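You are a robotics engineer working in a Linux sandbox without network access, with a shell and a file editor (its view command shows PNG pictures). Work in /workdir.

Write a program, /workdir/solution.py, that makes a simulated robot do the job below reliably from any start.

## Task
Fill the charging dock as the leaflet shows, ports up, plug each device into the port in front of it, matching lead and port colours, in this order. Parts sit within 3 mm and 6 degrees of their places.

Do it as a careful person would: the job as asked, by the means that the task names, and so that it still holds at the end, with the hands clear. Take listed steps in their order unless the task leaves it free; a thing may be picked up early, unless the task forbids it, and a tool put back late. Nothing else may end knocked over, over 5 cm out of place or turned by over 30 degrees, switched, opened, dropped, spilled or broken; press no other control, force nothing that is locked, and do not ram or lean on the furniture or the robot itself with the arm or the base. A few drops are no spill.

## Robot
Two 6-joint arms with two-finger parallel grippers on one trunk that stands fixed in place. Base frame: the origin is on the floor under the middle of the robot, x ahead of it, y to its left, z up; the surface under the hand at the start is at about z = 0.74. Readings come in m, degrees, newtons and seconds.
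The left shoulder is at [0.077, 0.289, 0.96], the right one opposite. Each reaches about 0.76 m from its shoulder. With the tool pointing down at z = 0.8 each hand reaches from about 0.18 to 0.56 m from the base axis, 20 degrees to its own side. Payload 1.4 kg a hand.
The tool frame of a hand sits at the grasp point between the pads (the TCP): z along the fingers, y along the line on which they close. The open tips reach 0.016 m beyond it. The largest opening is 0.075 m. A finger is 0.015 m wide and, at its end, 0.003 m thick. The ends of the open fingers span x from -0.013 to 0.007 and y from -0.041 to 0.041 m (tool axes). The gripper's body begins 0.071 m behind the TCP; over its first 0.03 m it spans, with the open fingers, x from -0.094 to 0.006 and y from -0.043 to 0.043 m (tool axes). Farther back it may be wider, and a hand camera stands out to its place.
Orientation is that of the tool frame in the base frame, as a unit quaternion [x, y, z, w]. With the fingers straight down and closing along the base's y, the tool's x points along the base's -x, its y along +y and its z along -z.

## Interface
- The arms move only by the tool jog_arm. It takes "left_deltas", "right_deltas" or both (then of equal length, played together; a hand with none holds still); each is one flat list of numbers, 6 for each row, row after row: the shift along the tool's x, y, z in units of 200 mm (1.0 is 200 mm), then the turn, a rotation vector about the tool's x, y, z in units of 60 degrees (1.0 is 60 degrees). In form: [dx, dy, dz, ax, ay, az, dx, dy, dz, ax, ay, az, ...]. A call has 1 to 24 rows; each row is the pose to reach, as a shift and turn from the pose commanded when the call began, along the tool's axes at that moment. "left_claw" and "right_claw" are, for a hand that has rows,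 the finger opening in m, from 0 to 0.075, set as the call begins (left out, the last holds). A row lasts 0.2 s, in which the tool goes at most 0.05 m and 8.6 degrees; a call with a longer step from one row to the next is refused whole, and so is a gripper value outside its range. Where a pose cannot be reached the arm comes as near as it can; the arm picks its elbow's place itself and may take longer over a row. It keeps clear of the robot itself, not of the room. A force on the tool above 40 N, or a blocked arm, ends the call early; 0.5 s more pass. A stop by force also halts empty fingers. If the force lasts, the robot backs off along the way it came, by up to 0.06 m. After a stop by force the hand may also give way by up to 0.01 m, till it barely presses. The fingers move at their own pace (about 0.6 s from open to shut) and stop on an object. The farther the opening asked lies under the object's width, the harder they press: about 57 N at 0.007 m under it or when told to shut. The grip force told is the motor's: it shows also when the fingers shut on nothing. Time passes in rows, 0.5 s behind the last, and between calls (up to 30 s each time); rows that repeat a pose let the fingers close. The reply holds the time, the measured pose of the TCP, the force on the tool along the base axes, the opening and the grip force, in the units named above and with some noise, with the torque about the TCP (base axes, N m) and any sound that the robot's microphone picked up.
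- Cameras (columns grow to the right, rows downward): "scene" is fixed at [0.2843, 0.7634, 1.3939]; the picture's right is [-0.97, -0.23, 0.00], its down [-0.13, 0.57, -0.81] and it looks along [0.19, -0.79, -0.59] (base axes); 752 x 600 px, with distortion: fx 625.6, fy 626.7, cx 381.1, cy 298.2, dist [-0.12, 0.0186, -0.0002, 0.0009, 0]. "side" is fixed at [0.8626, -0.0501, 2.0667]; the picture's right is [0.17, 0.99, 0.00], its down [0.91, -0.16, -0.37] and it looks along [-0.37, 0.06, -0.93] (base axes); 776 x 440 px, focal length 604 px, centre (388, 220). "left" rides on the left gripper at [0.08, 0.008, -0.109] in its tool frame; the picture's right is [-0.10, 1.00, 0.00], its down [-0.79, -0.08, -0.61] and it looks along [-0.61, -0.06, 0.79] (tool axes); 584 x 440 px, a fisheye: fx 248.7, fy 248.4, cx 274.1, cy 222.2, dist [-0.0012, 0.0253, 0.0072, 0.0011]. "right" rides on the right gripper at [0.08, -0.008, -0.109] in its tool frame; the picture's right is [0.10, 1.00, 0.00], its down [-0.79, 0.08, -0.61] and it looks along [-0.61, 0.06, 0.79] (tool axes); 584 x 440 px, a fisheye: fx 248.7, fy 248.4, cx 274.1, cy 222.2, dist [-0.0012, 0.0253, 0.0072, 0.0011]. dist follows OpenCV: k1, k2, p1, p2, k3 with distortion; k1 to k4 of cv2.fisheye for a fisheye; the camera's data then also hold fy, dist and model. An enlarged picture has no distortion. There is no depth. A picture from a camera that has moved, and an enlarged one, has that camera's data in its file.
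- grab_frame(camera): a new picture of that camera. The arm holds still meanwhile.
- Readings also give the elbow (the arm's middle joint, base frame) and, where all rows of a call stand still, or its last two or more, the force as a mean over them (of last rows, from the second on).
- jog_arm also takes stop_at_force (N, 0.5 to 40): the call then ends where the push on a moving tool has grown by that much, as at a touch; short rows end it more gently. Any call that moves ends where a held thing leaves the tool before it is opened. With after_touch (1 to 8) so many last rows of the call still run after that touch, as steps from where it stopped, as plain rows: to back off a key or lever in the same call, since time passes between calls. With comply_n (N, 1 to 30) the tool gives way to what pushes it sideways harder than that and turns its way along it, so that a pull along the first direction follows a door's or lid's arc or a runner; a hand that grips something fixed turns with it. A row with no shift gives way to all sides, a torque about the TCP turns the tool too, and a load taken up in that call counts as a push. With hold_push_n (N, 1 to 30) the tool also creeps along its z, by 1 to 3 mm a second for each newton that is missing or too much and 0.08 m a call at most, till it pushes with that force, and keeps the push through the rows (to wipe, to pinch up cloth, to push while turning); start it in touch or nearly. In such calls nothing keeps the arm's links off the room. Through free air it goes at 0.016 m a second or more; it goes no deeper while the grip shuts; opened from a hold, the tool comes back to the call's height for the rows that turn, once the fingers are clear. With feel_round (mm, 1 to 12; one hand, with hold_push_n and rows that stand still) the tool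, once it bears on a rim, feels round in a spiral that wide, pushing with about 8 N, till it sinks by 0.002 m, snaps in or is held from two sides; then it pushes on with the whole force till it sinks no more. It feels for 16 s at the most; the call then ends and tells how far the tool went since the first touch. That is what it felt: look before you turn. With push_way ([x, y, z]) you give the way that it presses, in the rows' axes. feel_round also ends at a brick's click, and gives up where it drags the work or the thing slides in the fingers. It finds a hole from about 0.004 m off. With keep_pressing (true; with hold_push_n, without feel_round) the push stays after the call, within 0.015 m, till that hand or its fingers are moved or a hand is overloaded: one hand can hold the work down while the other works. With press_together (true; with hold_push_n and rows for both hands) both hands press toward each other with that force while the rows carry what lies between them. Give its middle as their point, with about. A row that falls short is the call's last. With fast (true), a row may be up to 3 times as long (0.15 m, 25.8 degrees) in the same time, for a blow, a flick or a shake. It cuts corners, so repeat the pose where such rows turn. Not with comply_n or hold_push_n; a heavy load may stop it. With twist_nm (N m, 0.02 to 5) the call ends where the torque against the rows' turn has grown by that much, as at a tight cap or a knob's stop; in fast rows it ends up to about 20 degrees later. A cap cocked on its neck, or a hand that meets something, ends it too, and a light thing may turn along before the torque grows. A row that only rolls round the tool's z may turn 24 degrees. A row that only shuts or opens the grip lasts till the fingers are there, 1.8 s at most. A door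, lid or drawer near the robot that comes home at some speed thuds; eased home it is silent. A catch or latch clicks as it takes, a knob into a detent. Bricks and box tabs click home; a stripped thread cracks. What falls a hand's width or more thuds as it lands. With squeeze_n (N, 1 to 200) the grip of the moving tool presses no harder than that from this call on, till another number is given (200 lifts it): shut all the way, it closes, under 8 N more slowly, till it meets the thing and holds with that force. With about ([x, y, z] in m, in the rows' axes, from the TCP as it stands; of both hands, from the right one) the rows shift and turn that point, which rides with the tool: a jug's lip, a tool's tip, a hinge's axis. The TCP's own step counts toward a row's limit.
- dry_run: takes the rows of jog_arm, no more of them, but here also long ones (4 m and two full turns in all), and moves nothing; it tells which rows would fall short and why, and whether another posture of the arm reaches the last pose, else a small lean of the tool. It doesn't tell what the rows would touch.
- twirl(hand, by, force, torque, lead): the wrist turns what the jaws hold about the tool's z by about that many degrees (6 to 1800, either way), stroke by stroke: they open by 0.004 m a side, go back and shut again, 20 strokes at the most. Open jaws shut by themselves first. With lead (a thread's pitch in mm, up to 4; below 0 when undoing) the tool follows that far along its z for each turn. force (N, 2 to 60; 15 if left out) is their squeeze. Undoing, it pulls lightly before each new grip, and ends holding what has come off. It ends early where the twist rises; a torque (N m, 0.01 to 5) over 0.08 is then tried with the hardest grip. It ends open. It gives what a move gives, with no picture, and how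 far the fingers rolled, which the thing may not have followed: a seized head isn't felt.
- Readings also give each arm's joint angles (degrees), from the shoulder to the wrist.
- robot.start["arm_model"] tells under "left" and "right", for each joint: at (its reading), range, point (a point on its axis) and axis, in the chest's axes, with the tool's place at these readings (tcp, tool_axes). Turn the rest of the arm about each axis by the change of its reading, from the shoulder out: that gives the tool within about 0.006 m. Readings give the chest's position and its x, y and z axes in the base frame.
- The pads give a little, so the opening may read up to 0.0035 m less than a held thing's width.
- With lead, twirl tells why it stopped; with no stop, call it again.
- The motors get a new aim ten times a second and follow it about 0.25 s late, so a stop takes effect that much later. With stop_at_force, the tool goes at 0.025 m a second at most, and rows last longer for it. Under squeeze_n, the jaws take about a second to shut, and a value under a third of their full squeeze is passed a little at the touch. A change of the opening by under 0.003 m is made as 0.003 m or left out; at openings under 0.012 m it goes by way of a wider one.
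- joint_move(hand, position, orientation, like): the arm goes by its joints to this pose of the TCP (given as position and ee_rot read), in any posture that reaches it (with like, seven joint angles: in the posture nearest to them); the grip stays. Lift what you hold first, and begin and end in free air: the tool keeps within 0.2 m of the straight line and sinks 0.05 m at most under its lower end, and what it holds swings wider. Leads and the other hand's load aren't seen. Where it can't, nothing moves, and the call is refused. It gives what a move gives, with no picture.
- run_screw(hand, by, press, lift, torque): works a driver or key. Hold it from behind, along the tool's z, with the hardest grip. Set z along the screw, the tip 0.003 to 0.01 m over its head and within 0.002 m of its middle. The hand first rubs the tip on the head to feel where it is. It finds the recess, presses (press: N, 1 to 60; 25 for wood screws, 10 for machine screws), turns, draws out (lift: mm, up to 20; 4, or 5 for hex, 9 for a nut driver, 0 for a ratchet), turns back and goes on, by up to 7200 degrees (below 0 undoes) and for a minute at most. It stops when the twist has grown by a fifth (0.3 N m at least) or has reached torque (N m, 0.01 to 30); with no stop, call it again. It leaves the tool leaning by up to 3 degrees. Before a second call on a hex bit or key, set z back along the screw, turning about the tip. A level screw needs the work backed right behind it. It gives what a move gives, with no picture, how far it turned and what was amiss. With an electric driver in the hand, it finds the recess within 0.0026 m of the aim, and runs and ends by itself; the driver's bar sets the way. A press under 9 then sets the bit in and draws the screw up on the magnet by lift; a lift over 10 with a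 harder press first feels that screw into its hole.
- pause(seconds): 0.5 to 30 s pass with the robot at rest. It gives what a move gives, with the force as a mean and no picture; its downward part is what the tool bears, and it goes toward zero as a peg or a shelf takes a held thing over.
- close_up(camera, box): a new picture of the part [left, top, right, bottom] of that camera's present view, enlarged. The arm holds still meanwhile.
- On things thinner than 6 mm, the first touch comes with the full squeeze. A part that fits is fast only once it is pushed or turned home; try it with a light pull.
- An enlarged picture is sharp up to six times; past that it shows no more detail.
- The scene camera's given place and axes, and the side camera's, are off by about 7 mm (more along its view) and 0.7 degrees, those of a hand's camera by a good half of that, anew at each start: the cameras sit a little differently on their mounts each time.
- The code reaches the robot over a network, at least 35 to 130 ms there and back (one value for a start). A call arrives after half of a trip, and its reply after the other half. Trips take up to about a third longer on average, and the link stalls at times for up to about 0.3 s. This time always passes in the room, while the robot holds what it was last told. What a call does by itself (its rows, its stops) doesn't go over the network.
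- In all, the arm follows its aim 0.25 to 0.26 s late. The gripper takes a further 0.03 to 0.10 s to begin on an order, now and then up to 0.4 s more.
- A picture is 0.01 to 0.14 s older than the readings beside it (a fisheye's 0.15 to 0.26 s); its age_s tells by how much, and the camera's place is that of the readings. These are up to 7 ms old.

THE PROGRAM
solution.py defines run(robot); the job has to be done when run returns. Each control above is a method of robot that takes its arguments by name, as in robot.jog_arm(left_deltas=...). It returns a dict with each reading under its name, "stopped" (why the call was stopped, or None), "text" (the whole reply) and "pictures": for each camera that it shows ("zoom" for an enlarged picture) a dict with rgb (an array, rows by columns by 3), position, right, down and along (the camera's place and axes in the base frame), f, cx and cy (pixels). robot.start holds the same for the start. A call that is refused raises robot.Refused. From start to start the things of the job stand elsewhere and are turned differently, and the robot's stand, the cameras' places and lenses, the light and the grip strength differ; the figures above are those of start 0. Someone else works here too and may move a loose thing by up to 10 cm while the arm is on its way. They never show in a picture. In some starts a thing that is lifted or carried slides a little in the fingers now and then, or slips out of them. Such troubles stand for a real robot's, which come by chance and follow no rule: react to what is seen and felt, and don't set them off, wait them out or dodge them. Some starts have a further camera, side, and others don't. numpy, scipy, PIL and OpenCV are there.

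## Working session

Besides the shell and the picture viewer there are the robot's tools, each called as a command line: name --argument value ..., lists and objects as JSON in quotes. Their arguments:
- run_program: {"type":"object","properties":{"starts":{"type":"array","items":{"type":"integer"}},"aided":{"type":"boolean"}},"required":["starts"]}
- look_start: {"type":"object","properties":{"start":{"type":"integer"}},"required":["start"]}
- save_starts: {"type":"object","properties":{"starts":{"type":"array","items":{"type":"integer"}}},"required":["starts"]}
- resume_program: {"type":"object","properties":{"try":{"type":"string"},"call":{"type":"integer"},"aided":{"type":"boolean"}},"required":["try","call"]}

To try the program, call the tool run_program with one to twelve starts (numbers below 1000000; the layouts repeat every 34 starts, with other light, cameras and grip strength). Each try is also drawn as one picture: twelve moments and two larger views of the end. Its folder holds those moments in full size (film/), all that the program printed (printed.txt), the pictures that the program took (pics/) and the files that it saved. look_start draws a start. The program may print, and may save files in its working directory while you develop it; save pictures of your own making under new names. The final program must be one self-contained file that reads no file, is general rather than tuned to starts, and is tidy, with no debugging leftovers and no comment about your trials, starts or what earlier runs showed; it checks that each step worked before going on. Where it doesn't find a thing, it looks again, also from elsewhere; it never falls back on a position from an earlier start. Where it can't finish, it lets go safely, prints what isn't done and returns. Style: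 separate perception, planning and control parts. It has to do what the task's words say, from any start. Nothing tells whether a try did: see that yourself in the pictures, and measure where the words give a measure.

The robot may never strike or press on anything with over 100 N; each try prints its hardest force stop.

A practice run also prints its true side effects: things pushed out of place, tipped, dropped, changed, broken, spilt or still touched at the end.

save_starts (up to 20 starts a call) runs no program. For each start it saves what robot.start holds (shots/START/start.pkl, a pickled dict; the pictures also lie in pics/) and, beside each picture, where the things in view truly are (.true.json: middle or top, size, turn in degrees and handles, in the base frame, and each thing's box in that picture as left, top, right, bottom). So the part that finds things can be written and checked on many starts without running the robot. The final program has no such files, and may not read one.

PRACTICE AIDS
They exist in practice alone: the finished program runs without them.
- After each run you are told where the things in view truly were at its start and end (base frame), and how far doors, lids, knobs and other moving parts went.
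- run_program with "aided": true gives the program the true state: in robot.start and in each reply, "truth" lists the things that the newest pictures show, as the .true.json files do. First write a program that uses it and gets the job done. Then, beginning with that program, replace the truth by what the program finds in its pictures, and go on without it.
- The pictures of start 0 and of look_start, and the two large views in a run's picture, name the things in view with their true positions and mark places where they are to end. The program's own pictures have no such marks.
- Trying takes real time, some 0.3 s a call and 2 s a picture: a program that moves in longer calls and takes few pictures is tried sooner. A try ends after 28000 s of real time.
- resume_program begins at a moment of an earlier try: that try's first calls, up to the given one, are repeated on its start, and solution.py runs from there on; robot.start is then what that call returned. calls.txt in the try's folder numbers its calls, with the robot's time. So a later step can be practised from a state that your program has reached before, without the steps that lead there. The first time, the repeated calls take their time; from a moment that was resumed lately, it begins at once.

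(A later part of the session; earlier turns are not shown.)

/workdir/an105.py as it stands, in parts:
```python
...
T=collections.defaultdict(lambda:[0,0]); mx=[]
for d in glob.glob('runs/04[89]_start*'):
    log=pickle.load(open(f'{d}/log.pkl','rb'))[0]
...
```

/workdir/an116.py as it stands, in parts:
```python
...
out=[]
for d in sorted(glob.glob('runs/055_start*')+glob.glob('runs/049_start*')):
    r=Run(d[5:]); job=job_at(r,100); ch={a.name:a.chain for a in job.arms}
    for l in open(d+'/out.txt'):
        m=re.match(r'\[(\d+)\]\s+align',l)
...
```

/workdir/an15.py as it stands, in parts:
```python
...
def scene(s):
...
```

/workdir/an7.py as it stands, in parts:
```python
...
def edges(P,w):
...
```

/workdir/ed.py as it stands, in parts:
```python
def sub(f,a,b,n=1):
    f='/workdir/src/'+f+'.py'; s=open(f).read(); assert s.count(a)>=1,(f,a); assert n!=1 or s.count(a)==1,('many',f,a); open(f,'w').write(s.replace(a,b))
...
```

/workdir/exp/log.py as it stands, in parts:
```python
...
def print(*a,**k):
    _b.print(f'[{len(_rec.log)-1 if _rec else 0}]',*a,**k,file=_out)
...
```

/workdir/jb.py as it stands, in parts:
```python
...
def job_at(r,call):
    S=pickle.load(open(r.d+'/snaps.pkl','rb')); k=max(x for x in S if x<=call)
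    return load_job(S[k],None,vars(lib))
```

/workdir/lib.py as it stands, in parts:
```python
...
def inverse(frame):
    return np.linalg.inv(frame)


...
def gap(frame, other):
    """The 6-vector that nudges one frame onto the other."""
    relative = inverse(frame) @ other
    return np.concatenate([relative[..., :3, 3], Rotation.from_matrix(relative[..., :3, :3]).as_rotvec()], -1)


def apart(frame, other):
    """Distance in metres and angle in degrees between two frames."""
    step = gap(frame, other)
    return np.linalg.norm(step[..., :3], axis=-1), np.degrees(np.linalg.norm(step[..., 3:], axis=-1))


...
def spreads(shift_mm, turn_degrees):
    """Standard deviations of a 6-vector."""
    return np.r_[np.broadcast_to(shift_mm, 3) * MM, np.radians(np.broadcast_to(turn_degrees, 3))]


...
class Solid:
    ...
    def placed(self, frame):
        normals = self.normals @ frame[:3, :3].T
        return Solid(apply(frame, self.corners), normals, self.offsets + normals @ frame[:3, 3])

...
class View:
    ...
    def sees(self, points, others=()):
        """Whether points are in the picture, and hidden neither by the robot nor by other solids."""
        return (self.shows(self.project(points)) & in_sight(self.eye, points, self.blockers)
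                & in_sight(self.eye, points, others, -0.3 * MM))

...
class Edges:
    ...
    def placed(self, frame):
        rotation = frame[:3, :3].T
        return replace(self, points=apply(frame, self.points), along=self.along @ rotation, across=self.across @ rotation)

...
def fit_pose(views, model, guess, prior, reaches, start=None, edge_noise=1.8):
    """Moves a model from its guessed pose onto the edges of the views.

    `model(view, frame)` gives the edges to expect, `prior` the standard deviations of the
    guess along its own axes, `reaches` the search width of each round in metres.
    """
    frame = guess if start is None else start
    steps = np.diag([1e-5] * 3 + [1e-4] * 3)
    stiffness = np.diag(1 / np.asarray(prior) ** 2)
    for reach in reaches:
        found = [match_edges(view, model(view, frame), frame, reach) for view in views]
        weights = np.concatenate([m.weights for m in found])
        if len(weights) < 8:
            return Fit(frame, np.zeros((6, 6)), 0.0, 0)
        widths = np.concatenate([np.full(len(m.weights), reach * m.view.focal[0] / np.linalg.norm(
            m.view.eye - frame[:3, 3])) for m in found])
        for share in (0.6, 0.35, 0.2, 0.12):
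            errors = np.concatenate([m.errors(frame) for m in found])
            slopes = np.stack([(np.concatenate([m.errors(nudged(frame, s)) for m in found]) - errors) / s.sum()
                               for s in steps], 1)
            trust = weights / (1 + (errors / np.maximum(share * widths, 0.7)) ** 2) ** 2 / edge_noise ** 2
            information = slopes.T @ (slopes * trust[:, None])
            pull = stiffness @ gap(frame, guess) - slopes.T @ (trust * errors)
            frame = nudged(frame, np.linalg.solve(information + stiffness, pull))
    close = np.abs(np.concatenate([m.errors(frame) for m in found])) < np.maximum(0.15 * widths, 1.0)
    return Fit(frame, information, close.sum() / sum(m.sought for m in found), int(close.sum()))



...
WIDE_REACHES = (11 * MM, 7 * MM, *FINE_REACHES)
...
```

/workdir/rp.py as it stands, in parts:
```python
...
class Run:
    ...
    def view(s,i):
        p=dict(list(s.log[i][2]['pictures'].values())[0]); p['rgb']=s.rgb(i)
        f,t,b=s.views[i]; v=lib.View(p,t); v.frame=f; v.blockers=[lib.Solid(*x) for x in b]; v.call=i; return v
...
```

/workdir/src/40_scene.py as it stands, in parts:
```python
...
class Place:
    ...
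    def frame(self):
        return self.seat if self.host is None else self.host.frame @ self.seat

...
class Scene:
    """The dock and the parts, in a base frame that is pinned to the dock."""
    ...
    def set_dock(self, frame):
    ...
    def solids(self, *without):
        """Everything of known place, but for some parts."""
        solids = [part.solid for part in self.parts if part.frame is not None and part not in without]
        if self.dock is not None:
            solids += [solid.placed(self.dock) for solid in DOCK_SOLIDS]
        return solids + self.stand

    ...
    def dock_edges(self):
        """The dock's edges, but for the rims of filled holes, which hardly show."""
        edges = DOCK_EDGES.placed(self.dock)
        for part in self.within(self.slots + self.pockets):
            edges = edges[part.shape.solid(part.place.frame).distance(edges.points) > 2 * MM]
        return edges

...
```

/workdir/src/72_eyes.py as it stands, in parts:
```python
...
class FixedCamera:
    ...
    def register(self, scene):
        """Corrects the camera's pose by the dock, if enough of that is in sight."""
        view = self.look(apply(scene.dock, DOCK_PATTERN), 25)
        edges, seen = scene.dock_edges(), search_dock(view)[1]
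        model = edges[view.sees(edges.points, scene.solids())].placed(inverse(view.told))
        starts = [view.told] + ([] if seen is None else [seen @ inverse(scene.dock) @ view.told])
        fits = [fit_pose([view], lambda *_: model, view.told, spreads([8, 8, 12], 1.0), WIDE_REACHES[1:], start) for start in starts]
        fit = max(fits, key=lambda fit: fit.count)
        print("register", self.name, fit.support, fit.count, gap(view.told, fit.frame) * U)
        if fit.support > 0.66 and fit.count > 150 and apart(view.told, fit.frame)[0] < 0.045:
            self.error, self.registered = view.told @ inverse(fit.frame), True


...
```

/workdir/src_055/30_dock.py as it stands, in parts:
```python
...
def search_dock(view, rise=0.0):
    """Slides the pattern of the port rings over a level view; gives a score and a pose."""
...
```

```bash
cd /workdir && cat src/80_hands.py
```

```text
# ======================================================================
# Control: picking up and putting in
# ======================================================================

TAPS = np.vstack([np.zeros(3), turn(Z, np.array([180, 60, 300, 0, 120, 240])) @ X])
SCATTERS = np.array([(0.9, 0.9, 0), (1.3, 1.2, 0), (3, 0.7, 0), (1.9, 2, 0), (4.8, 1.1, 0)]) * MM
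SWAY = np.c_[np.interp(range(19), (-1, 2, 9, 18), (0, 1, 1, 0))] * (turn(Z, 45.0 * np.arange(19)) @ X)
SOCKET_STROKES = [(-22 * MM * way, 9 * MM * way) for way in (X, -X, Y, unit(X - Y))]
PORT_STROKES = [(-30 * MM * way, 45 * MM * way) for way in (-Y, Y, -0.5 * X, 0.5 * X, -Y)]
PRESSES = (5, 0), (10, 0), (10, 3.5), (15, 0), (20, 0), (13, 5), (24, 0), (28, 0), (18, 6), (32, 0), (36, 0)


@dataclass
class Hold:
    """A part in a hand, with the `opening` that the fingers read when the grip was last checked.

    The grip is `sure` once it has been seen from two sides, and `clarity` is how well the part's place showed at the last look.
    A plug may be `caught_in` a socket that it was pressed onto.
    """
    arm: Arm
    part: Part
    grip: Grip
    opening: float
    sure: bool = False
    clarity: float = 0.0
    caught_in: Place = None
    setbacks: int = 0
    watched_from: tuple = ()

    @property
    def frame(self):
        """Where the part is."""
        return self.arm.tool @ inverse(self.grip.tool)

    @property
    def has_turned(self):
        return abs(self.arm.opening - self.opening) > (1.2 if self.part.shape.is_plug else 3.7) * MM

    def seen_at(self, frame):
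        self.grip = Grip(inverse(frame) @ self.arm.tool, self.grip.width)
        self.arm.load = replace(self.arm.load, points=apply(inverse(self.grip.tool), self.part.shape.skin()))

    def bearing(self, frame, forces):
        """The aims at which the part stays at a pose and pushes with each of some forces."""
        return self.arm.chain.bearing(frame @ self.grip.tool, frame[:3, 3], forces)


class Hands:
    """Moves one part at a time, and checks each step by sight and by the arm's readings."""

    def __init__(self, scene, eyes):
        self.scene, self.eyes, self.hold = scene, eyes, None

    def seize(self, arm, part, grip, play):
        """Closes the fingers on a part. Tells False if a close look shows that it needs another grip."""
        self.eyes.call(arm)
        above = lambda height: shifted(part.grip_frame @ grip.tool, height * way_out(part.frame, part.grip_frame @ grip.tool))
        arm.reopen(grip.opening(play), self.scene.obstacles())
        arm.travel(above(STAND_OFF), self.scene.obstacles())
        planned = part.grip_frame
        seen = self.eyes.measure(arm, part)
        if not seen:
            self.eyes.insist(part)
        distance, angle = apart(planned, part.grip_frame)
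        if distance > 8 * MM or angle > 8 or arm.planner.slack(above(np.c_[[0, 26]] * MM)).min() < 0.5:
            return False
        if not seen:
            self.eyes.call(arm)
            arm.travel(above(STAND_OFF), self.scene.obstacles())
            self.eyes.measure(arm, part)
        arm.slide(above(26 * MM))
        arm.settle(above(0 if part.standing else 4 * MM), 0.6)
        free = arm.force[2]
        for height in () if part.standing else (-3, 0, 2):
            arm.slide(above(height * MM), 2.5 * MM)
            if arm.force[2] < free + 13:
                break
        grip = grip.closed_at(inverse(part.grip_frame) @ arm.tool)
        arm.set_fingers(0.0)
        print("  gripped", arm.opening * 1000, grip.width * 1000, arm.force)
        if part.is_loose_plug:
            grip = grip.rolls(part.shape, arm.opening)[0]
        if abs(arm.opening - grip.width) > 3.7 * MM:
            self.release(arm, grip.opening(play), part.frame)
            raise Setback(f"the fingers missed the {part.shape.name}")
        self.hold = Hold(arm, part, grip, arm.opening)
        arm.load = Load(apply(inverse(grip.tool), part.shape.skin()))
        return True

    def lift(self):
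        arm, part = self.hold.arm, self.hold.part
        if part.shape.is_plug:
            lead = self.scene.lead_of(part)
            lead.stir()
            lead.haunt = lead.port.frame[:3, 3] * (1, 1, 0) + (-0.1, -0.1, TABLE_Z)
            arm.load.tether, arm.load.leash = lead.tether(part), LEASH
        rise = part.depth + 25 * MM
        part.forget()
        arm.slide(shifted(arm.aim, rise * Z), 5 * MM)
        self.examine_hold()

    def check_hold(self):
        """It is a setback if the held part has left the fingers or turned in them."""
        arm, shape = self.hold.arm, self.hold.part.shape
        if arm.opening < 0.6 * MM:
            arm.load, self.hold = NO_LOAD, None
            arm.set_fingers(PINCH_OPENING)
            raise Setback(f"the {shape.name} slipped out")
        if self.hold.has_turned:
            raise Setback(f"the {shape.name} turned in the fingers")

    def examine_hold(self):
        hold = self.hold
        hold.opening = hold.arm.opening
        self.check_hold()
        if hold.part.shape.is_plug:
            self.eyes.examine(hold)

    def take_stock(self):
        """After a surprise: finds out whether a part is still in the fingers, and how."""
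        if self.hold is not None:
            self.hold.setbacks += 1
            self.hold.arm.set_fingers(0.0)
            with contextlib.suppress(Setback):
                self.examine_hold()

    def release(self, arm, opening, frame):
        """Opens the fingers and backs them off a part."""
        arm.set_fingers(opening)
        arm.load, self.hold = NO_LOAD, None
        arm.slide(shifted(arm.aim, STAND_OFF * way_out(frame, arm.aim)), 7 * MM)

    def hover(self, frame):
        """Brings the held part to a little above a pose, from higher up, so that the joints' friction acts one way."""
        arm, tools = self.hold.arm, shifted(frame @ self.hold.grip.tool, np.c_[[15, 15, 13, 11, 9]] * MM * Z)
        if arm.planner.slack(tools[-1]) < -0.5:
            raise Stop(f"the {arm.name} arm does not reach that far in this grip")
        arm.play(np.concatenate([line(arm.aim, tools[0], 6 * MM), tools[1:]]))

    def align(self, place, mouth):
        """Looks at the held part above a pose, and again after a big correction. Tells whether its place was seen."""
        seen = False
        for _ in range(3):
            self.hover(mouth)
            self.check_hold()
            expected = self.hold.frame
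            seen = self.eyes.gauge(self.hold, place) or seen
            print("  align", gap(mouth, self.hold.frame) * U)
            if np.all(np.abs(gap(expected, self.hold.frame)) < spreads(4, 3)):
                break
        return seen

    def brush(self, mouth, stroke):
        """Sweeps the held plug's tip low across its port, along as much of a stroke as there is room for, to push any cord off it."""
        hold, arm = self.hold, self.hold.arm
        low, shares = shifted(mouth @ hold.grip.tool, 1.8 * MM * Z), np.linspace(1, 0, 6)

        def farthest(offset):
            tools = shifted(low, np.c_[shares] * offset)
            free = arm.planner.clearance(shifted(tools, 6 * MM * Z), self.scene.solids(), arm.opening, arm.load) > 2 * MM
            free &= (arm.planner.clearance(tools, arm.partner.solids(), arm.opening) > 12 * MM) & (arm.planner.slack(tools) > 2)
            return tools[np.argmax(free | (shares == 0))]

        start, end = map(farthest, stroke)
        for corner in shifted(start, 13 * MM * Z), shifted(start, 3 * MM * Z), start:
            arm.make_up(inverse(hold.grip.tool), 0.7)
            arm.slide(corner, 5 * MM)
            print("  brush", gap(mouth, hold.frame) * U, arm.force)
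        arm.slide(end, 5 * MM)
        print("  brush", gap(mouth, hold.frame) * U, arm.force)

    def home_in(self, mouth, place=None, stroke=None):
        """Brings the held part to just above a pose in small steps that make up for the arm's lag, with a last look at a place."""
        hold = self.hold
        if stroke is None:
            self.hover(mouth)
        else:
            self.brush(mouth, stroke)
        for distance in (5.8, 4.3, 2.8, 1.8, 0.8, 0.3, 0):
            if distance == 1.8 and place is not None:
                self.eyes.gauge(hold, place)
            if distance < 0.8 and np.abs(gap(mouth, hold.frame)[:2]).max() < 0.55 * MM:
                break
            offset = (1.2 + min(distance, 2.3)) * Z + max(distance - 2.3, 0) * (Z if stroke is None else unit(stroke[1]))
            hold.arm.make_up(inverse(hold.grip.tool), 0.7)
            hold.arm.slide(shifted(mouth @ hold.grip.tool, offset * MM), 6 * MM)
            print("  home", gap(mouth, hold.frame) * U, hold.arm.force)

    def tap_in(self, place, mouth, scatter):
        """Dips the held part into the mouth of its place, each time a little elsewhere, till it goes in."""
        hold = self.hold
        for aside in TAPS * scatter @ mouth[:3, :3].T:
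            self.home_in(shifted(mouth, aside), None if aside.any() else place)
            hold.arm.play(shifted(mouth @ hold.grip.tool, aside + np.c_[[1, 0, -1, -2, -3.5, -5, -6]] * MM * Z))
            print("  tap", aside[:2] * 1000, gap(mouth, hold.frame) * U, hold.arm.force)
            miss = (hold.frame - mouth)[:3, 3] - aside
            if miss[2] < -3.7 * MM and np.abs(miss[:2]).max() < 5 * MM:
                return True
        return False

    def set_down(self, frame):
        """Lowers the held part till it bears, then takes the push off. Tells whether it got all the way down."""
        hold, arm = self.hold, self.hold.arm
        home = frame @ hold.grip.tool
        give = (hold.bearing(frame, -Z) @ inverse(hold.grip.tool) - frame)[:3, 3]
        pushing = shifted(home, -np.c_[[2, 4, 5]] * MM * (0.25 * Z + 0.75 * give / give[2]))
        arm.play(np.concatenate([line(arm.aim, home, 2.5 * MM), pushing]))
        print("  down", gap(frame, hold.frame) * U, arm.force)
        height = (hold.frame - frame)[2, 3]
        arm.slide(shifted(home, max(height - MM, -3 * MM) * Z))
        return height < 3.5 * MM

    def push(self, frame, since, newtons, sway=0):
        """Brings the held plug's downward push from one force to another, and then adds a side force that goes round.

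        Tells what is left of the push: nothing if the arm was stopped.
        """
        forces = -np.c_[np.linspace(since, newtons, max(4, int(abs(newtons - since) / 6) + 2))] * Z
        try:
            self.hold.arm.play(self.hold.bearing(frame, np.vstack([forces, forces[-1] + sway * SWAY]) if sway else forces))
        except Stop as setback:
            print("  STOP", setback)
            return 0
        return newtons

    def press_home(self, mouth, frame):
        """Presses the held plug onto its port, harder and harder, and sways it now and then. Tells whether it is heard to snap in."""
        hold, arm = self.hold, self.hold.arm
        entered, pushed = shifted(mouth, -2.5 * MM * Z), 0
        arm.heard.discard("snap")
        arm.slide(entered @ hold.grip.tool, 1.2 * MM)
        print("  dip", gap(frame, hold.frame) * U, arm.force)
        for newtons, sway in PRESSES:
            pushed = self.push(entered, pushed, newtons, sway)
            print("  press", newtons, sway, gap(frame, hold.frame) * U, arm.force, arm.heard)
            missed = (hold.frame - frame)[2, 3] < -(6 + 0.5 * newtons) * MM
            if "snap" in arm.heard or missed or not pushed or np.linalg.norm(arm.force) > 32:
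                break
        if "snap" in arm.heard:
            entered, pushed = frame, self.push(frame, pushed, min(newtons + 3, 20))
        self.push(entered, self.push(entered, pushed, pushed / 2), 0)
        print("  down", gap(frame, hold.frame) * U, arm.force, "snap" in arm.heard)
        return "snap" in arm.heard

    def reseat(self, place):
        """Presses the held plug into a port that it stands in already, and leaves it there."""
        frame = min(place.frame @ HALF_TURNS, key=lambda frame: apart(frame, self.hold.frame)[1])
        self.leave(place, frame, self.press_home(frame @ pose(4 * MM * Z), frame))

    def unplug(self):
        """Pulls the held plug, harder and harder, till it is heard to pop out."""
        hold, frame, pushed = self.hold, self.hold.frame, 0
        for newtons in (10, 17, 24, 31):
            pushed = self.push(frame, pushed, -newtons)
            print("  pull", newtons, gap(frame, hold.frame) * U, hold.arm.force, hold.arm.heard)
            if "pop" in hold.arm.heard:
                hold.arm.heard.discard("pop")
                return self.lift()
        self.push(frame, pushed, 0)
        self.reseat(hold.part.place)
        raise Setback(f"the {hold.part.shape.name} does not come out")

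    def hand_over(self, frame, grip):
        """Holds the plug out at a pose, where the other hand takes it in a grip."""
        hold, giver, taker, obstacles = self.hold, self.hold.arm, self.hold.arm.partner, self.scene.obstacles()
        self.eyes.call(giver)
        taker.reopen(grip.opening(TAKING_PLAY), obstacles)
        giver.travel(frame @ hold.grip.tool, obstacles, pace=0.7)
        self.check_hold()
        frame, tool = hold.frame, taker.planner.toward(frame @ grip.tool, hold.frame @ grip.tool)
        taker.travel(tool @ pose(-STAND_OFF * Z), obstacles)
        for distance in (14 * MM, 0):
            frame = self.eyes.spot(hold, frame)
            tool = taker.planner.toward(tool, frame @ grip.tool)
            taker.settle(tool @ pose(-distance * Z), 0.5)
        grip = grip.closed_at(inverse(frame) @ taker.tool)
        taker.set_fingers(0.0)
        print("  taken", taker.opening * 1000, grip.width * 1000, taker.force)
        if abs(taker.opening - grip.width) > 2.5 * MM:
            self.back_off(taker, grip.opening(TAKING_PLAY))
            raise Setback(f"the {taker.name} hand missed the {hold.part.shape.name}")
        self.hold = Hold(taker, hold.part, grip, taker.opening)
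        taker.load, giver.load = giver.load, NO_LOAD
        self.hold.seen_at(self.hold.frame)
        self.back_off(giver, hold.grip.opening(RELEASE_PLAY))
        self.examine_hold()

    def back_off(self, arm, opening):
        arm.set_fingers(opening)
        arm.slide(arm.aim @ pose(-STAND_OFF * Z), 7 * MM)

    def carry(self, mouth):
        """Takes the held part to above a pose."""
        hold, arm = self.hold, self.hold.arm
        self.eyes.call(arm)
        obstacles = self.scene.obstacles(hold.part)
        above = shifted(mouth @ hold.grip.tool, np.c_[[20, 35, 50, 65]] * MM * Z)
        room = arm.planner.rooms(above, obstacles, arm.opening, arm.load)[:, 0]
        room = np.where(arm.planner.slack(above) > 2, np.minimum(room, Planner.MARGIN), -1)
        arm.travel(above[room.argmax()], obstacles, pace=0.7)
        self.check_hold()

    def plug_in(self, place, mouth, frame):
        """Lines the held plug up and presses it, time after time, till it snaps in. Tells whether it did.

        Later tries brush across the port first, each another way. The first two press only if the port is in plain sight.
        After a press in vain a device may hang on the plug, till its socket is seen again.
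        """
        hold, arm = self.hold, self.hold.arm
        self.eyes.post_watcher(hold, place)
        if not any(self.align(place, shifted(mouth, rise * MM * Z)) for rise in (0, 18)) and not hold.sure:
            return False
        for attempt, stroke in enumerate([None, *(SOCKET_STROKES if place.is_socket else PORT_STROKES)]):
            self.home_in(mouth, place, None if hold.caught_in else stroke)
            print("  TRY", attempt, hold.sure, round(hold.clarity, 2), hold.caught_in is not None)
            if attempt >= 2 or hold.caught_in or (hold.clarity > 0.75 and (hold.sure or not place.is_socket)):
                if self.press_home(mouth, frame):
                    return True
                hold.sure, hold.caught_in = False, place if place.is_socket and not hold.has_turned else None
            clear = shifted(mouth @ hold.grip.tool, 12 * MM * Z)
            arm.slide(clear, 5 * MM)
            for _ in range(2):
                arm.catch_up(clear, 6 * MM, 1.8)
            self.eyes.post_watcher(hold, place)
            self.align(place, mouth)
        return False

    def slot_in(self, place, mouth, frame):
        """Lines the held part up and lowers it, time after time, till it gets all the way down. Tells whether it did."""
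        for scatter in SCATTERS:
            self.align(place, mouth)
            if (not place.depth or self.tap_in(place, mouth, scatter)) and self.set_down(frame):
                return True
        return False

    def put(self, place, frame):
        hold, shape, mouth = self.hold, self.hold.part.shape, frame @ pose(place.depth * Z)
        self.carry(mouth)
        if not (self.plug_in if shape.is_plug else self.slot_in)(place, mouth, frame):
            hold.arm.slide(shifted(mouth @ hold.grip.tool, (12 if hold.caught_in else 20) * MM * Z), 5 * MM)
            raise Setback(f"the {shape.name} does not go in")
        self.leave(place, frame, shape.is_plug)

    def leave(self, place, frame, snapped):
        """Lets go of the held part in its place and, unless it has snapped in, looks whether it stays there."""
        hold, part = self.hold, self.hold.part
        part.frame, part.place, part.snapped = frame, place, snapped
        self.release(hold.arm, hold.grip.opening(RELEASE_PLAY), frame)
        if not snapped and not self.eyes.measure(hold.arm, part, 2.0):
            self.eyes.insist(part)
        part.snapped = snapped or (part.shape.is_plug and self.eyes.is_home(part))
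        if part.sits_in(self.scene.pockets):
            part.frame = frame

    def lay_aside(self, frame):
        """Sets the held part on the table by feel. Where it comes to rest has to be seen anew."""
        hold = self.hold
        self.carry(frame)
        hold.arm.slide(shifted(frame @ hold.grip.tool, -4 * MM * Z), 4 * MM)
        self.release(hold.arm, hold.grip.opening(RELEASE_PLAY), frame)

    def let_down(self):
        """Lowers the held part straight down till it touches something, and lets go of it there."""
        hold = self.hold
        with contextlib.suppress(Setback):
            hold.arm.slide(shifted(hold.arm.aim, (TABLE_Z - hold.arm.tool[2, 3]) * Z), 5 * MM, stop_at_force=10)
        self.release(hold.arm, hold.grip.opening(RELEASE_PLAY), hold.frame)

    def nudge(self, arm, plug, grip, way):
        """Tips a device past upright, with the open fingers around its plug, so that its foot slides under it; then eases it back."""
        start, end, middle = shifted(plug.frame @ grip.tool, np.c_[[-5, 18, 1]] * MM * way)
        self.eyes.call(arm)
        arm.reopen(grip.opening(CAGE_PLAY), self.scene.obstacles())
        arm.travel(start @ pose(-STAND_OFF * Z), self.scene.obstacles())
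        arm.slide(start, 7 * MM)
        arm.slide(end, 2.5 * MM)
        arm.slide(middle, 0.8 * MM)
        arm.slide(middle @ pose(-STAND_OFF * Z), 4 * MM)

    def touch_down(self, arm, tool, opening):
        """Sets the fingertips on the table by feel. Tells how far above the pose the arm then aims."""
        self.eyes.call(arm)
        arm.reopen(opening, self.scene.obstacles())
        arm.travel(shifted(tool, STAND_OFF * Z), self.scene.obstacles())
        arm.slide(shifted(tool, 18 * MM * Z), 6 * MM)
        for height in (13, 9):
            arm.make_up()
            arm.slide(shifted(tool, height * MM * Z), 3 * MM)
        free = arm.force[2]
        for height in range(1, -16, -3):
            arm.slide(shifted(tool, height * MM * Z), 3 * MM)
            print("  touch", height, (arm.tool - tool)[:3, 3] * 1000, arm.force, free)
            if arm.force[2] > free + 6:
                break
        return height * MM

    def rake(self, arm, lead, stroke):
        """Draws a cord closer with the shut fingers."""
        height = self.touch_down(arm, stroke[0], 0.0)
        lead.stir()
        arm.play(shifted(stroke, (height + MM) * Z))
        arm.slide(shifted(stroke[-1], STAND_OFF * Z))

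    def pinch(self, arm, tool):
        """Takes a cord lightly and lifts it a little. So light a grip may be reported as lost: the squeeze tells whether it holds."""
        self.touch_down(arm, tool, PINCH_OPENING)
        for goal, claw in (arm.aim, PINCH_WIDTH), (shifted(tool, 6 * MM * Z), None), (shifted(tool, 20 * MM * Z), None):
            with contextlib.suppress(Stop):
                arm.slide(goal, 5 * MM, rest=3, claw=claw)
            print("  pinched", arm.opening * 1000, arm.squeeze)
        return arm.squeeze > 3

    def tug(self, arm, lead, pinch, lifted, load, laying):
        """Lifts a lead by its cord and lays it down elsewhere."""
        held = self.pinch(arm, pinch)
        lead.stir()
        try:
            if not held:
                raise Setback(f"the fingers missed the {lead.colour} lead")
            lead.tugs += 1
            arm.load, lead.haunt = load, lead.waiting_spot - 0.02 * lead.outward
            arm.slide(lifted)
            arm.travel(laying[0], self.scene.obstacles(), pace=0.5)
            arm.play(np.concatenate([laying[[0] * 6], laying]))
            print("  laid", arm.opening * 1000, arm.squeeze)
        finally:
            arm.load = NO_LOAD
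            arm.set_fingers(PINCH_OPENING)
            arm.slide(shifted(arm.aim, STAND_OFF * Z))
```

```bash
cd /workdir && cat src/90_job.py; cat exp/log.py; cat clean.py
```

```text
# ======================================================================
# The job
# ======================================================================

class Job:
    PATIENCE, MOST_SECONDS = 10, 24000

    def __init__(self, robot):
        self.arms = [Arm(robot, name, chain) for name, chain in chains_of(robot.start).items()]
        self.arms[0].partner, self.arms[1].partner = self.arms[::-1]
        self.scene = Scene()
        self.eyes = Eyes(robot, self.arms, self.scene)
        self.hands = Hands(self.scene, self.eyes)
        self.began = time.monotonic()

    @property
    def is_late(self):
        return time.monotonic() - self.began > self.MOST_SECONDS

    @property
    def planners(self):
        return [arm.planner for arm in self.arms]

    def prepare(self):
        if self.scene.dock is None:
            for arm in self.arms:
                self.eyes.park(arm)
            self.eyes.find_dock()
            self.eyes.registered_cameras()
        for arm in self.arms:
            if len(arm.calibration.sightings) < 6:
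                self.eyes.calibrate(arm)
        self.scene.place_stand(np.mean([arm.calibration.displacement() for arm in self.arms], 0))
        if not self.scene.surveyed and self.hands.hold is None:
            self.eyes.survey()

    def cheapest(self, parts, goals, choose, good_enough, without=(), extra=[]):
        """The best choice for any of some parts, by way of more and more stopovers till one is good enough."""
        for relays in (0, 2, 3) if parts[0].shape.is_plug else (0, 1, 3):
            plans = (itinerary(self.scene, part, goals, relays, self.planners, self.scene.solids(part, *without) + extra) for part in parts)
            best = min(((*choose(plan), plan.part) for plan in plans), key=lambda choice: choice[0])
            if best[0] < (50 if relays else good_enough):
                break
        return best

    def make_room(self, parts, goal, waiting):
        """Moves a device that keeps the arms from some parts or from their goal: aside, or else into its pocket."""
        scene, points = self.scene, [goal.frame[:3, 3]] + [part.middle for part in parts]
        loose = [device for device in scene.devices if device.place not in scene.pockets and device not in parts + waiting]
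        loose.sort(key=lambda device: np.linalg.norm(device.middle - points, axis=1).min())
        pockets = {device: pocket for device, pocket in zip(scene.devices, scene.pockets) if device.depth or not scene.empty(scene.slots)}
        groups = [group for count in range(len(loose)) for group in itertools.combinations(loose, count + 1)]
        for group in sorted(groups, key=lambda group: any(device.depth for device in group)):
            moved = [device.shape.solid(pockets[device].frame) for device in group if device in pockets]
            for extra in (moved, [])[:1 + bool(moved)]:
                if np.isfinite(self.cheapest(parts, [goal], Itinerary.best_grip, 50, group, extra)[0]):
                    device = group[0]
                    print("ROOM", device.shape.name, len(group))
                    for_good = device.depth or (extra and device in pockets)
                    return self.deliver([device], [pockets[device]] if for_good else aside_places(scene, device, points), parts + waiting)
        raise Setback(f"no way for the {parts[0].shape.name}")

    def set_off(self, goals):
        """Puts the held part into a goal, or into the best place on the way there."""
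        hold = self.hands.hold
        choose = lambda plan: plan.best_place(self.arms.index(hold.arm), hold.grip, hold.arm.tool)
        cost, place, frame, _ = self.cheapest([hold.part], goals, choose, 9 if hold.part.shape.is_plug else 6)
        print("PUT", round(cost, 1), place in goals, frame[:3, 3] * 1000)
        if np.isinf(cost):
            raise Setback(f"no place for the {hold.part.shape.name}")
        if place.taking:
            print("PASS", hold.arm.name, frame[:3, 2], place.taking.tool[:3, 3] * 1000, place.taking.tool[:3, 2])
            self.hands.hand_over(frame, place.taking)
        else:
            self.hands.put(place, frame)

    def give_up_hold(self):
        """Puts the held part back in the rack or else on the table; a plug that is caught in its socket is left there."""
        scene, hold, part = self.scene, self.hands.hold, self.hands.hold.part
        if hold.caught_in:
            return self.hands.reseat(hold.caught_in)
        if hold.setbacks < 3 and scene.room_in_rack(part.shape):
            return self.set_off(scene.room_in_rack(part.shape))
        if part.shape.is_plug:
            scene.lead_of(part).haunt, places = scene.lead_of(part).lay_by, lay_bys(scene, part, hold.grip)
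        else:
            places = table_places(part, [hold.frame[:3, :3]], spots_near(scene, part, hold.frame[:2, 3], 20), np.arange(0, 180, 30.0))
        plan = Itinerary(part, places, [], 0, self.planners, scene.solids(part))
        cost, _, frame = plan.best_place(self.arms.index(hold.arm), hold.grip, hold.arm.tool)
        print("ASIDE", part.shape.name, round(cost, 1), frame[:3, 3] * 1000, frame[:3, 2])
        if np.isfinite(cost):
            self.hands.lay_aside(frame)
        elif not part.shape.is_plug:
            self.hands.let_down()

    def advance(self, parts, goals):
        """Takes one of some parts a step on its way to one of some places. Tells whether there is a way."""
        if self.hands.hold is not None and self.hands.hold.part not in parts:
            self.give_up_hold()
            raise Setback("another part was in hand")
        if self.hands.hold is None:
            cost, hand, grip, play, part = self.cheapest(parts, goals, Itinerary.best_grip, 11)
            if np.isinf(cost):
                return False
            print("PICK", part.shape.name, round(cost, 1), self.arms[hand].name, Rotation.from_matrix((part.grip_frame @ grip.tool)[:3, :3] @ DOWN).as_euler("ZYX", True), play)
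            if not self.hands.seize(self.arms[hand], part, grip, play):
                return True
            if part.shape.is_plug and part.place in goals:
                self.hands.reseat(part.place)
                return True
            self.hands.lift()
        self.set_off(goals)
        return True

    def deliver(self, parts, goals, waiting=[]):
        """Brings one of some parts into one of some places."""
        for _ in range(10):
            if any(part.sits_in(goals) for part in parts):
                return
            if not self.advance(parts, goals):
                self.make_room(parts, goals[0], waiting)
        raise Setback(f"the {parts[0].shape.name} does not get to its place")

    def fetch_early(self):
        """Brings closer any device that the dividers would cut off."""
        scene = self.scene
        fence = [DIVIDER.solid(slot.frame) for slot in scene.slots]
        for device, pocket in zip(scene.devices, scene.pockets):
            if not device.depth and np.isinf(self.cheapest([device], [pocket], Itinerary.best_grip, 50, scene.devices, fence)[0]):
                print("EARLY", device.shape.name)
                self.deliver([device], aside_places(scene, device, [scene.dock[:3, 3], scene.rack.middle]))

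    def fill_dock(self):
        scene = self.scene
        if not scene.within(scene.slots):
            self.fetch_early()
        for index in reversed(range(len(scene.slots))):
            self.deliver([part for part in scene.dividers if part.place not in scene.slots[index + 1:]], [scene.slots[index]])
        for pocket, device in zip(scene.pockets[::-1], scene.devices[::-1]):
            self.deliver([device], [pocket])

    def rearrange(self, lead):
        """Lays a lead down before the dock, or at least draws it closer. Tells whether there was a way to."""
        points, yaws = self.eyes.find_cord(lead)
        for arm in self.arms[::-1] if len(points) else ():
            for tug in tugs(self.scene, lead, arm.planner, points, yaws):
                print("TUG", len(points), tug[0][:3, 3] * 1000, Rotation.from_matrix(tug[0][:3, :3] @ DOWN).as_euler("ZYX", True), tug[2].hanging)
                self.hands.tug(arm, lead, *tug)
                return True
            for stroke in rakes(self.scene, lead, arm.planner, points, yaws):
                print("RAKE", len(points), stroke[0][:3, 3] * 1000, Rotation.from_matrix(stroke[0][:3, :3] @ DOWN).as_euler("ZYX", True))
                self.hands.rake(arm, lead, stroke)
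                return True
        print("NOTUG", len(points))
        return lead.wide.snapped and self.draw_out(lead)

    def draw_out(self, lead):
        """Frees a narrow plug that can't be found or got at, by lifting the whole lead by its wide one. Tells whether there is a way."""
        cost, hand, grip, play, _ = self.cheapest([lead.wide], [lead.port], Itinerary.best_grip, 50)
        print("DRAW", round(cost, 1))
        if np.isfinite(cost) and self.hands.seize(self.arms[hand], lead.wide, grip, play):
            self.hands.unplug()
            for tool in hoisting(lead, self.planners[hand], self.arms[hand].tool):
                self.arms[hand].travel(tool, self.scene.obstacles(), pace=0.4)
        return np.isfinite(cost)

    def straighten(self, plug):
        """Stands a device upright that the cord on its plug has tipped in its pocket."""
        for _ in range(3):
            lean, way = self.eyes.lean_of(plug), cage(self.scene, plug, self.planners)
            print("LEAN", lean * 1000, way is not None)
            if np.linalg.norm(lean) < 4.8 * MM or way is None:
                return
            self.hands.nudge(self.arms[way[0]], plug, way[1], -unit(lean))

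    def locate(self, lead):
        """Finds a lead's lost plugs. One that stands in its port, or is nowhere else to be seen, may be home already."""
        self.eyes.find_plugs(lead)
        for plug, goal in lead.open_ends:
            found = plug.frame is not None
            if not found:
                plug.frame, plug.place = goal.frame, goal
            plug.snapped = plug.place is goal and self.eyes.is_home(plug)
            if not (found or plug.snapped):
                plug.forget()

    def connect(self, lead):
        """Puts a lead's wide plug into the dock and its narrow one into the device."""
        device = lead.socket.host
        if lead.attempts % 3 == 2 and not lead.narrow.depth and self.hands.hold is None and not self.eyes.is_home(device):
            self.eyes.insist(device)
        lead.attempts += bool(lead.open_ends)
        for _ in range(18):
            if self.hands.hold is None:
                self.eyes.inspect()
                if lead.open_ends and lead.open_ends[0][0].frame is None:
                    self.locate(lead)
            if not lead.open_ends:
                return
            if self.is_late:
                break
            plug, goal = lead.open_ends[0]
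            if self.hands.hold is None and plug.is_loose_plug:
                if (plug.frame is None or not lead.is_laid_out) and self.rearrange(lead):
                    continue
                if plug.frame is None:
                    raise Setback(f"the {plug.shape.name} is nowhere to be seen")
            if not self.advance([plug], [goal]) and not (plug.is_loose_plug and self.rearrange(lead)):
                raise Setback(f"no way for the {plug.shape.name}")
        raise Setback(f"the {lead.colour} lead does not get to its place")

    def recover(self, setback):
        """Takes stock after a setback. A held part gets one more try in the same grip; a plug only if the arm was at fault."""
        scene, hands = self.scene, self.hands
        for arm in self.arms:
            arm.planner.mishaps.append(arm.tool)
        hands.take_stock()
        if hands.hold is not None and (hands.hold.setbacks > 1 or (hands.hold.part.shape.is_plug and not isinstance(setback, Stop))):
            self.give_up_hold()
        for lead in scene.leads:
            lead.stir()
        scene.surveyed = hands.hold is not None or all(part.shape.is_plug for part in scene.loose_ends())

    def work(self):
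        self.prepare()
        self.fill_dock()
        held = self.hands.hold and self.hands.hold.part
        for lead in sorted(self.scene.leads, key=lambda lead: -1 if held in lead.loose_plugs else lead.attempts // 6):
            self.connect(lead)
        if not self.scene.loose_ends():
            self.straighten(self.scene.leads[0].narrow)
        for arm in self.arms:
            self.eyes.park(arm)
        self.eyes.inspect()

    def do(self):
        """Works till the job is done, or till setback follows setback without any headway."""
        fewest, patience = np.inf, self.PATIENCE
        while patience and self.scene.loose_ends() and not self.is_late:
            try:
                self.work()
            except Setback as setback:  # KEEP
                print("SETBACK", setback)
                with contextlib.suppress(Setback):
                    self.recover(setback)
            left = len(self.scene.loose_ends())
            fewest, patience = min(left, fewest), self.PATIENCE if left < fewest else patience - 1
        self.finish()
        SNAP(self)

    def finish(self):
        """Lets go of anything held, takes the hands away and tells what is not done."""
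        for let_go in (self.give_up_hold, self.hands.let_down):
            if self.hands.hold is not None:
                with contextlib.suppress(Setback):
                    let_go()
        for arm in self.arms:
            with contextlib.suppress(Setback):
                self.eyes.park(arm)
        left = [part.shape.name for part in self.scene.loose_ends()]
        print("Not in place: " + ", ".join(left) if left else "The dock is filled and every device is plugged in.")


def run(robot):
    Job(robot).do()
import pickle as _pk, io as _io, zlib as _zl, base64 as _b64
def _shapes(g): return {s.name:s for s in (g['DIVIDER'],g['RACK'],*g['DEVICES'],*g['WIDE_PLUGS'],*g['NARROW_PLUGS'])}
def dump_job(job,g):
    class P(_pk.Pickler):
        def persistent_id(s,o):
            n=type(o).__name__
            if n=='_Rec': return ('robot',)
            if n=='Shape': return ('shape',o.name)
            if isinstance(o,type) and g.get(o.__name__) is o: return ('class',o.__name__)
            if o is job.scene.cells: return ('cells',)
            if n=='ndarray' and o.ndim==3 and o.size>300000: return ('zeros',o.shape,o.dtype.str)
            if n=='Generator': return ('rng',)
    f=_io.BytesIO(); P(f,2).dump(job); return _b64.b85encode(_zl.compress(f.getvalue(),9)).decode()
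def load_job(text,robot,g):
    class Un(_pk.Unpickler):
        def persistent_load(s,p):
            if p[0]=='robot': return robot
            if p[0]=='shape': return _shapes(g)[p[1]]
            if p[0]=='class': return g[p[1]]
            if p[0]=='cells': return g['Scene']().cells
            if p[0]=='rng': return np.random.default_rng(1)
            return np.zeros(p[1],p[2])
    return Un(_io.BytesIO(_zl.decompress(_b64.b85decode(text)))).load()
import pickle as _pk, builtins as _b, io as _io, traceback as _tb, time as _tm
class _Rec:
    def __init__(s, robot):
        s._r=robot; s.start=robot.start; s.Refused=robot.Refused; s.log=[('start',{},s._strip(robot.start))]
    def _strip(s,r):
        d={k:v for k,v in r.items() if k!='pictures'}
        d['pictures']={k:{a:b for a,b in v.items() if a!='rgb'} for k,v in r.get('pictures',{}).items()}
        return d
    def __getattr__(s,name):
        if name.startswith('_'): raise AttributeError(name)
        f=getattr(s._r,name)
        def call(**kw):
            if _tm.time()-_T0>_LIMIT: raise KeyboardInterrupt
            try: r=f(**kw)
            except s.Refused as e:
                s.log.append((name,kw,{'refused':str(e)})); raise
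            s.log.append((name,kw,s._strip(r))); return r
        return call
_run=run
_out=_io.StringIO()
_rec=None
def print(*a,**k):
    _b.print(f'[{len(_rec.log)-1 if _rec else 0}]',*a,**k,file=_out)
NOTES=[]
_VIEWS={}
_vinit=View.__init__
def _vi(self,picture,table=None):
    _vinit(self,picture,table); self.call=len(_rec.log)-1
    if self.call:
        for k,v in _VIEWS.items():
            if not isinstance(v,tuple) and k<self.call-60: _VIEWS[k]=_vpack(v)
        _VIEWS[self.call]=self
def _vpack(v): return (v.frame,v.table,[(s.corners,s.normals,s.offsets) for s in v.blockers])
View.__init__=_vi
_SNAPS={}
def SNAP(job): _SNAPS[len(_rec.log)-1]=dump_job(job,globals())
def _snapped(f):
    def g(self,*a,**k):
        if _rec and len(_rec.log)-1 not in _SNAPS: SNAP(self)
        return f(self,*a,**k)
    return g
for _n in ('advance','connect','set_off','rearrange'):
    if hasattr(Job,_n): setattr(Job,_n,_snapped(getattr(Job,_n)))
U=np.r_[[1000]*3,[57.3]*3]
_T0=_tm.time(); _LIMIT=6600
_work=Job.work
def _w(self):
    try: _work(self)
    except Setback: raise
    except Exception:
        _tb.print_exc(file=_out); raise Setback('BUG')
Job.work=_w
def run(robot):
    global _rec,_T0
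    _T0=_tm.time()
    np.set_printoptions(linewidth=200,suppress=True,precision=2)
    _rec=_Rec(robot); t0=_tm.time()
    try: _run(_rec)
    except BaseException:
        _tb.print_exc(limit=-3,file=_out)
    finally:
        print('real',int(_tm.time()-t0),'cpu',int(_tm.process_time()))
        _pk.dump((_rec.log,NOTES,{k:v if isinstance(v,tuple) else _vpack(v) for k,v in _VIEWS.items()}),open('log.pkl','wb'))
        _pk.dump(_SNAPS,open('snaps.pkl','wb'))
        open('out.txt','w').write(_out.getvalue())
        _b.print(_out.getvalue()[-250:])
"""Builds solution.py from src without the development prints."""
import ast,glob,re,sys
src=''.join(open(f).read() for f in sorted(glob.glob('/workdir/src/*.py')))
out=[]
for l in src.split('\n'):
    if ('print(' in l and 'Not in place' not in l and 'KEEP' not in l) or 'NOTES' in l or 'SNAP(' in l: continue
    out.append(l.replace(' as setback:',':') if 'KEEP' not in l else l.replace('  # KEEP',''))
s=re.sub(r'\n{2,}(# =+\n# )',r'\n\n\n\1','\n'.join(out)).rstrip('\n')+'\n'
tree=ast.parse(s)
# unused names
loads={n.id for n in ast.walk(tree) if isinstance(n,ast.Name) and isinstance(n.ctx,ast.Load)}|{n.attr for n in ast.walk(tree) if isinstance(n,ast.Attribute) and isinstance(n.ctx,ast.Load)}
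for n in ast.walk(tree):
    if isinstance(n,(ast.FunctionDef,ast.ClassDef)) and n.name not in loads and not n.name.startswith('__') and n.name!='run': print('unused def',n.name)
    if isinstance(n,ast.Attribute) and isinstance(n.ctx,ast.Store) and n.attr not in loads: print('unused attr',n.attr)
    if isinstance(n,ast.FunctionDef):
        ld={m.id for m in ast.walk(n) if isinstance(m,ast.Name) and isinstance(m.ctx,ast.Load)}
        for m in ast.walk(n):
            if isinstance(m,ast.Name) and isinstance(m.ctx,ast.Store) and m.id not in ld and m.id!='_': print('unused local',n.name,m.id)
        for a in n.args.args:
            if a.arg not in ld and a.arg!='self': print('unused arg',n.name,a.arg)
for n in tree.body:
    if isinstance(n,ast.Assign):
        for m in ast.walk(n):
            if isinstance(m,ast.Name) and isinstance(m.ctx,ast.Store) and m.id not in loads: print('unused global',m.id)
import builtins
stores={n.id for n in ast.walk(tree) if isinstance(n,ast.Name) and isinstance(n.ctx,ast.Store)}|{n.name for n in ast.walk(tree) if isinstance(n,(ast.FunctionDef,ast.ClassDef,ast.ExceptHandler))}|{n.arg for n in ast.walk(tree) if isinstance(n,ast.arg)}|{(n.asname or n.name) for n in ast.walk(tree) if isinstance(n,ast.alias)}
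print('undefined',{n.id for n in ast.walk(tree) if isinstance(n,ast.Name)}-stores-set(dir(builtins)))
open(sys.argv[1] if len(sys.argv)>1 else '/workdir/solution.py','w').write(s)
print(len(s.split('\n')),'lines; longest',max(map(len,s.split('\n'))))
```

```bash
cd /workdir && python3 - <<'E'
from ed import *
sub('20_view','''        widths = np.concatenate([np.full(len(m.weights), reach * m.view.focal[0] / np.linalg.norm(
            m.view.eye - frame[:3, 3])) for m in found])
''','''        widths = np.concatenate([np.full(len(m.weights), reach * m.view.focal[0] / np.linalg.norm(
            m.view.eye - frame[:3, 3])) for m in found])
''')
sub('72_eyes','''        edges, seen = scene.dock_edges(), search_dock(view)[1]
        model = edges[view.sees(edges.points, scene.solids())].placed(inverse(view.told))
        starts = [view.told] + ([] if seen is None else [seen @ inverse(scene.dock) @ view.told])
        fits = [fit_pose([view], lambda *_: model, view.told, spreads([8, 8, 12], 1.0), WIDE_REACHES[1:], start) for start in starts]
        fit = max(fits, key=lambda fit: fit.count)
        print("register", self.name, fit.support, fit.count, gap(view.told, fit.frame) * U)
        if fit.support > 0.66 and fit.count > 150 and apart(view.told, fit.frame)[0] < 0.045:
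            self.error, self.registered = view.told @ inverse(fit.frame), True
''','''        edges = scene.dock_edges()
        model = edges[view.sees(edges.points, scene.solids())].placed(inverse(scene.dock))
        fit = max((fit_pose([view], lambda *_: model, scene.dock, spreads(15, 0.8), WIDE_REACHES[1:], start)
                   for start in (scene.dock, search_dock(view)[1])), key=lambda fit: fit.count)
        print("register", self.name, fit.support, fit.count, gap(scene.dock, fit.frame) * U)
        if fit.support > 0.6 and fit.count > 150 and apart(scene.dock, fit.frame)[0] < 0.06:
            self.error, self.registered = scene.dock @ inverse(fit.frame), True
''')
E
python3 build.py exp/log.py; grep -n "def dock_edges" -A28 src/40_scene.py; cat src/30_dock.py | tail -32; grep -n "def register" -A12 src_055/72_eyes.py
cat > an117.py <<'E'
import re,glob,sys,io,contextlib
from mock import *
for d in sorted(glob.glob('runs/055_start*')+glob.glob('runs/04[89]_start*')):
    r=Run(d[5:]); job=None
    for l in open(d+'/out.txt'):
        m=re.match(r'\[(\d+)\] register (\w+) (\S+) (.*)',l)
        if not m: continue
        job=job or job_at(r,140)
        sc=lib.Scene(); sc.set_dock(job.scene.dock)
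        cam=[c for c in job.eyes.fixed if c.name==m[2]][0]; v=r.view(int(m[1])); v.frame=v.told
        old=cam.error
        cam.look=lambda *a: v; cam.registered=False
        b=io.StringIO()
        with contextlib.redirect_stdout(b): cam.register(sc)
        n=v.sees(sc.dock_edges().points,sc.solids()).sum()
        t=b.getvalue().split(' ',4)
        print(d[14:],m[2],m[3][:4],'->',int(cam.registered),n,t[2][:4],t[3],re.sub(r'\.\d+| +(?= )','',t[4].strip()), 'vs old',(lib.gap(old@sc.dock,cam.error@sc.dock)*lib.U).round(1))
E
time python3 an117.py
```

```text
277:    def dock_edges(self):
278-        """The dock's edges, but for the rims of filled holes, which hardly show."""
279-        edges = DOCK_EDGES.placed(self.dock)
280-        for part in self.within(self.slots + self.pockets):
281-            edges = edges[part.shape.solid(part.place.frame).distance(edges.points) > 2 * MM]
282-        return edges
283-
284-    def landmarks(self, place, view):
285-        """The edges of what a deep place is in."""
286-        host = place.host
287-        if host is None:
288-            return self.dock_edges()
289-        edges = shape_edges(host.shape, view, host.frame)
290-        return (Edges.join([edges, RACK_EDGES]) if host is self.rack else edges).placed(host.frame)
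291-
292-    def note_bare(self, view):
293-        """Keeps track of where nothing lies on the table."""
294-        ratios = cv2.GaussianBlur(view.image, (0, 0), 0.8) / view.table
295-        other = np.max([likeness(ratios, name) for name in (*COLOURS, "black")], 0)
296-        bare = view.sample(view.project(self.cells), (other < 0.1 + 1.5 * likeness(ratios, "table")).astype(np.float32))
297-        seen = view.sees(self.cells, self.solids())
298-        self.bare[seen] = bare[seen] > 0.5
299-
300-    def free_spots(self, part, room):
301-        """Points of the table with nothing else within some distance."""
302-        free = self.bare.copy()
303-        if part.frame is not None:
304-            free |= part.solid.distance(self.cells + 3 * MM * Z) < 8 * MM
305-        for solid in self.solids(part):

DOCK_EDGES, RACK_EDGES = dock_edges(), rack_edges()


def search_dock(view, rise=0.0):
    """Slides the pattern of the port rings over a level view; gives a score and a pose."""
    step, top = 2 * MM, TABLE_Z + DOCK_SIZE[2] + rise
    grid = level_grid((0.15, 0.85), (-0.55, 0.4), top, step)
    pixels = view.project(grid)
    ratios = view.sample(pixels) / view.table
    shown = view.shows(pixels)
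    layers = {name: likeness(ratios, name) * shown for name in ("red", "blue", "yellow")}
    layers["white"] = np.clip(ratios.min(-1) - 0.4, 0, 0.6) * shown
    layers["dock"] = likeness(ratios, "dock") * shown
    ring = np.array([(x, y) for x in (-12.5, 12.5) for y in (-12, -4, 4, 12)]
                    + [(x, y) for x in (-6, 6) for y in (-15.5, 15.5)]) * MM
    around = np.array([(-21, 0), (21, 0), (0, -27), (0, 27), (-6, -7), (6, 7)]) * MM
    size = np.array(grid.shape[:2]) - 160

    def mean_at(name, spots, yaw):
        cells = np.rint(spots @ turn(Z, yaw)[:2, :2].T / step).astype(int) + 80
        return sum(layers[name][i:i + size[0], j:j + size[1]] for i, j in cells) / len(cells)

    best = (0.0, None)
    for yaw in np.arange(-45, 46, 3.0):
        score = sum(np.sqrt(mean_at(name, ring + (PORT_X, y), yaw) * mean_at("dock", around + (PORT_X, y), yaw))
                    * (0.4 if name == "white" else 1.0) for name, y in zip(COLOURS, BAY_Y))
        i, j = np.unravel_index(score.argmax(), score.shape)
        if score[i, j] > best[0]:
            best = (float(score[i, j]), flat_pose(*grid[i + 80, j + 80], yaw))
    return best

37:    def register(self, dock):
38-        """Corrects the camera's pose by the dock."""
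39-        view = self.look(apply(dock, DOCK_PATTERN), 25)
40-        model = DOCK_EDGES.placed(inverse(view.frame) @ dock)
41-        seen = search_dock(view)[1]
42-        start = view.frame if seen is None else seen @ inverse(dock) @ view.frame
43-        fit = fit_pose([view], lambda *_: model, view.frame, spreads([8, 8, 12], 1.0), (7 * MM, *FINE_REACHES), start)
44-        print("register", self.name, fit.support, gap(view.frame, fit.frame) * U)
45-        if fit.support > 0.35:
46-            self.error = view.frame @ inverse(fit.frame) @ self.error
47-
48-
49-class Eyes:
82 scene 0.74 -> 1 651 0.68 443 [-1 3 1 -0 0 -0] vs old [-0.1  0.6  0.2 -0.   0.   0. ]
82 side 1.0 -> 1 772 0.95 737 [-1 7 0 -0 0 -1] vs old [-0.3 -0.4  1.4 -0.2 -0.  -0.1]
83 scene 0.97 -> 1 423 0.96 404 [-4 -8 4 0 0 0] vs old [ 0.1  0.2 -0.1  0.  -0.  -0. ]
83 side 0.99 -> 1 772 0.99 769 [-2 -8 -5 -0 0 0] vs old [-0.  -0.  -0.1 -0.  -0.   0. ]
84 scene 0.99 -> 1 772 0.95 736 [ -7 -31 11 0 0 -0 ] vs old [-0.1 -0.4  0.1 -0.  -0.   0. ]
84 side 0.99 -> 1 772 0.99 771 [ -8 -42 12 -0 0 0 ] vs old [ 0.6 -1.3 -3.2 -0.5 -0.  -0.1]Traceback (most recent call last):
  File "/workdir/an117.py", line 8, in <module>
    job=job or job_at(r,140)
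               ~~~~~~^^^^^^^
  File "/workdir/jb.py", line 9, in job_at
    S=pickle.load(open(r.d+'/snaps.pkl','rb')); k=max(x for x in S if x<=call)
                                                  ~~~^^^^^^^^^^^^^^^^^^^^^^^^^
ValueError: max() iterable argument is empty

real	0m2.196s
user	0m2.300s
sys	0m0.096s
```

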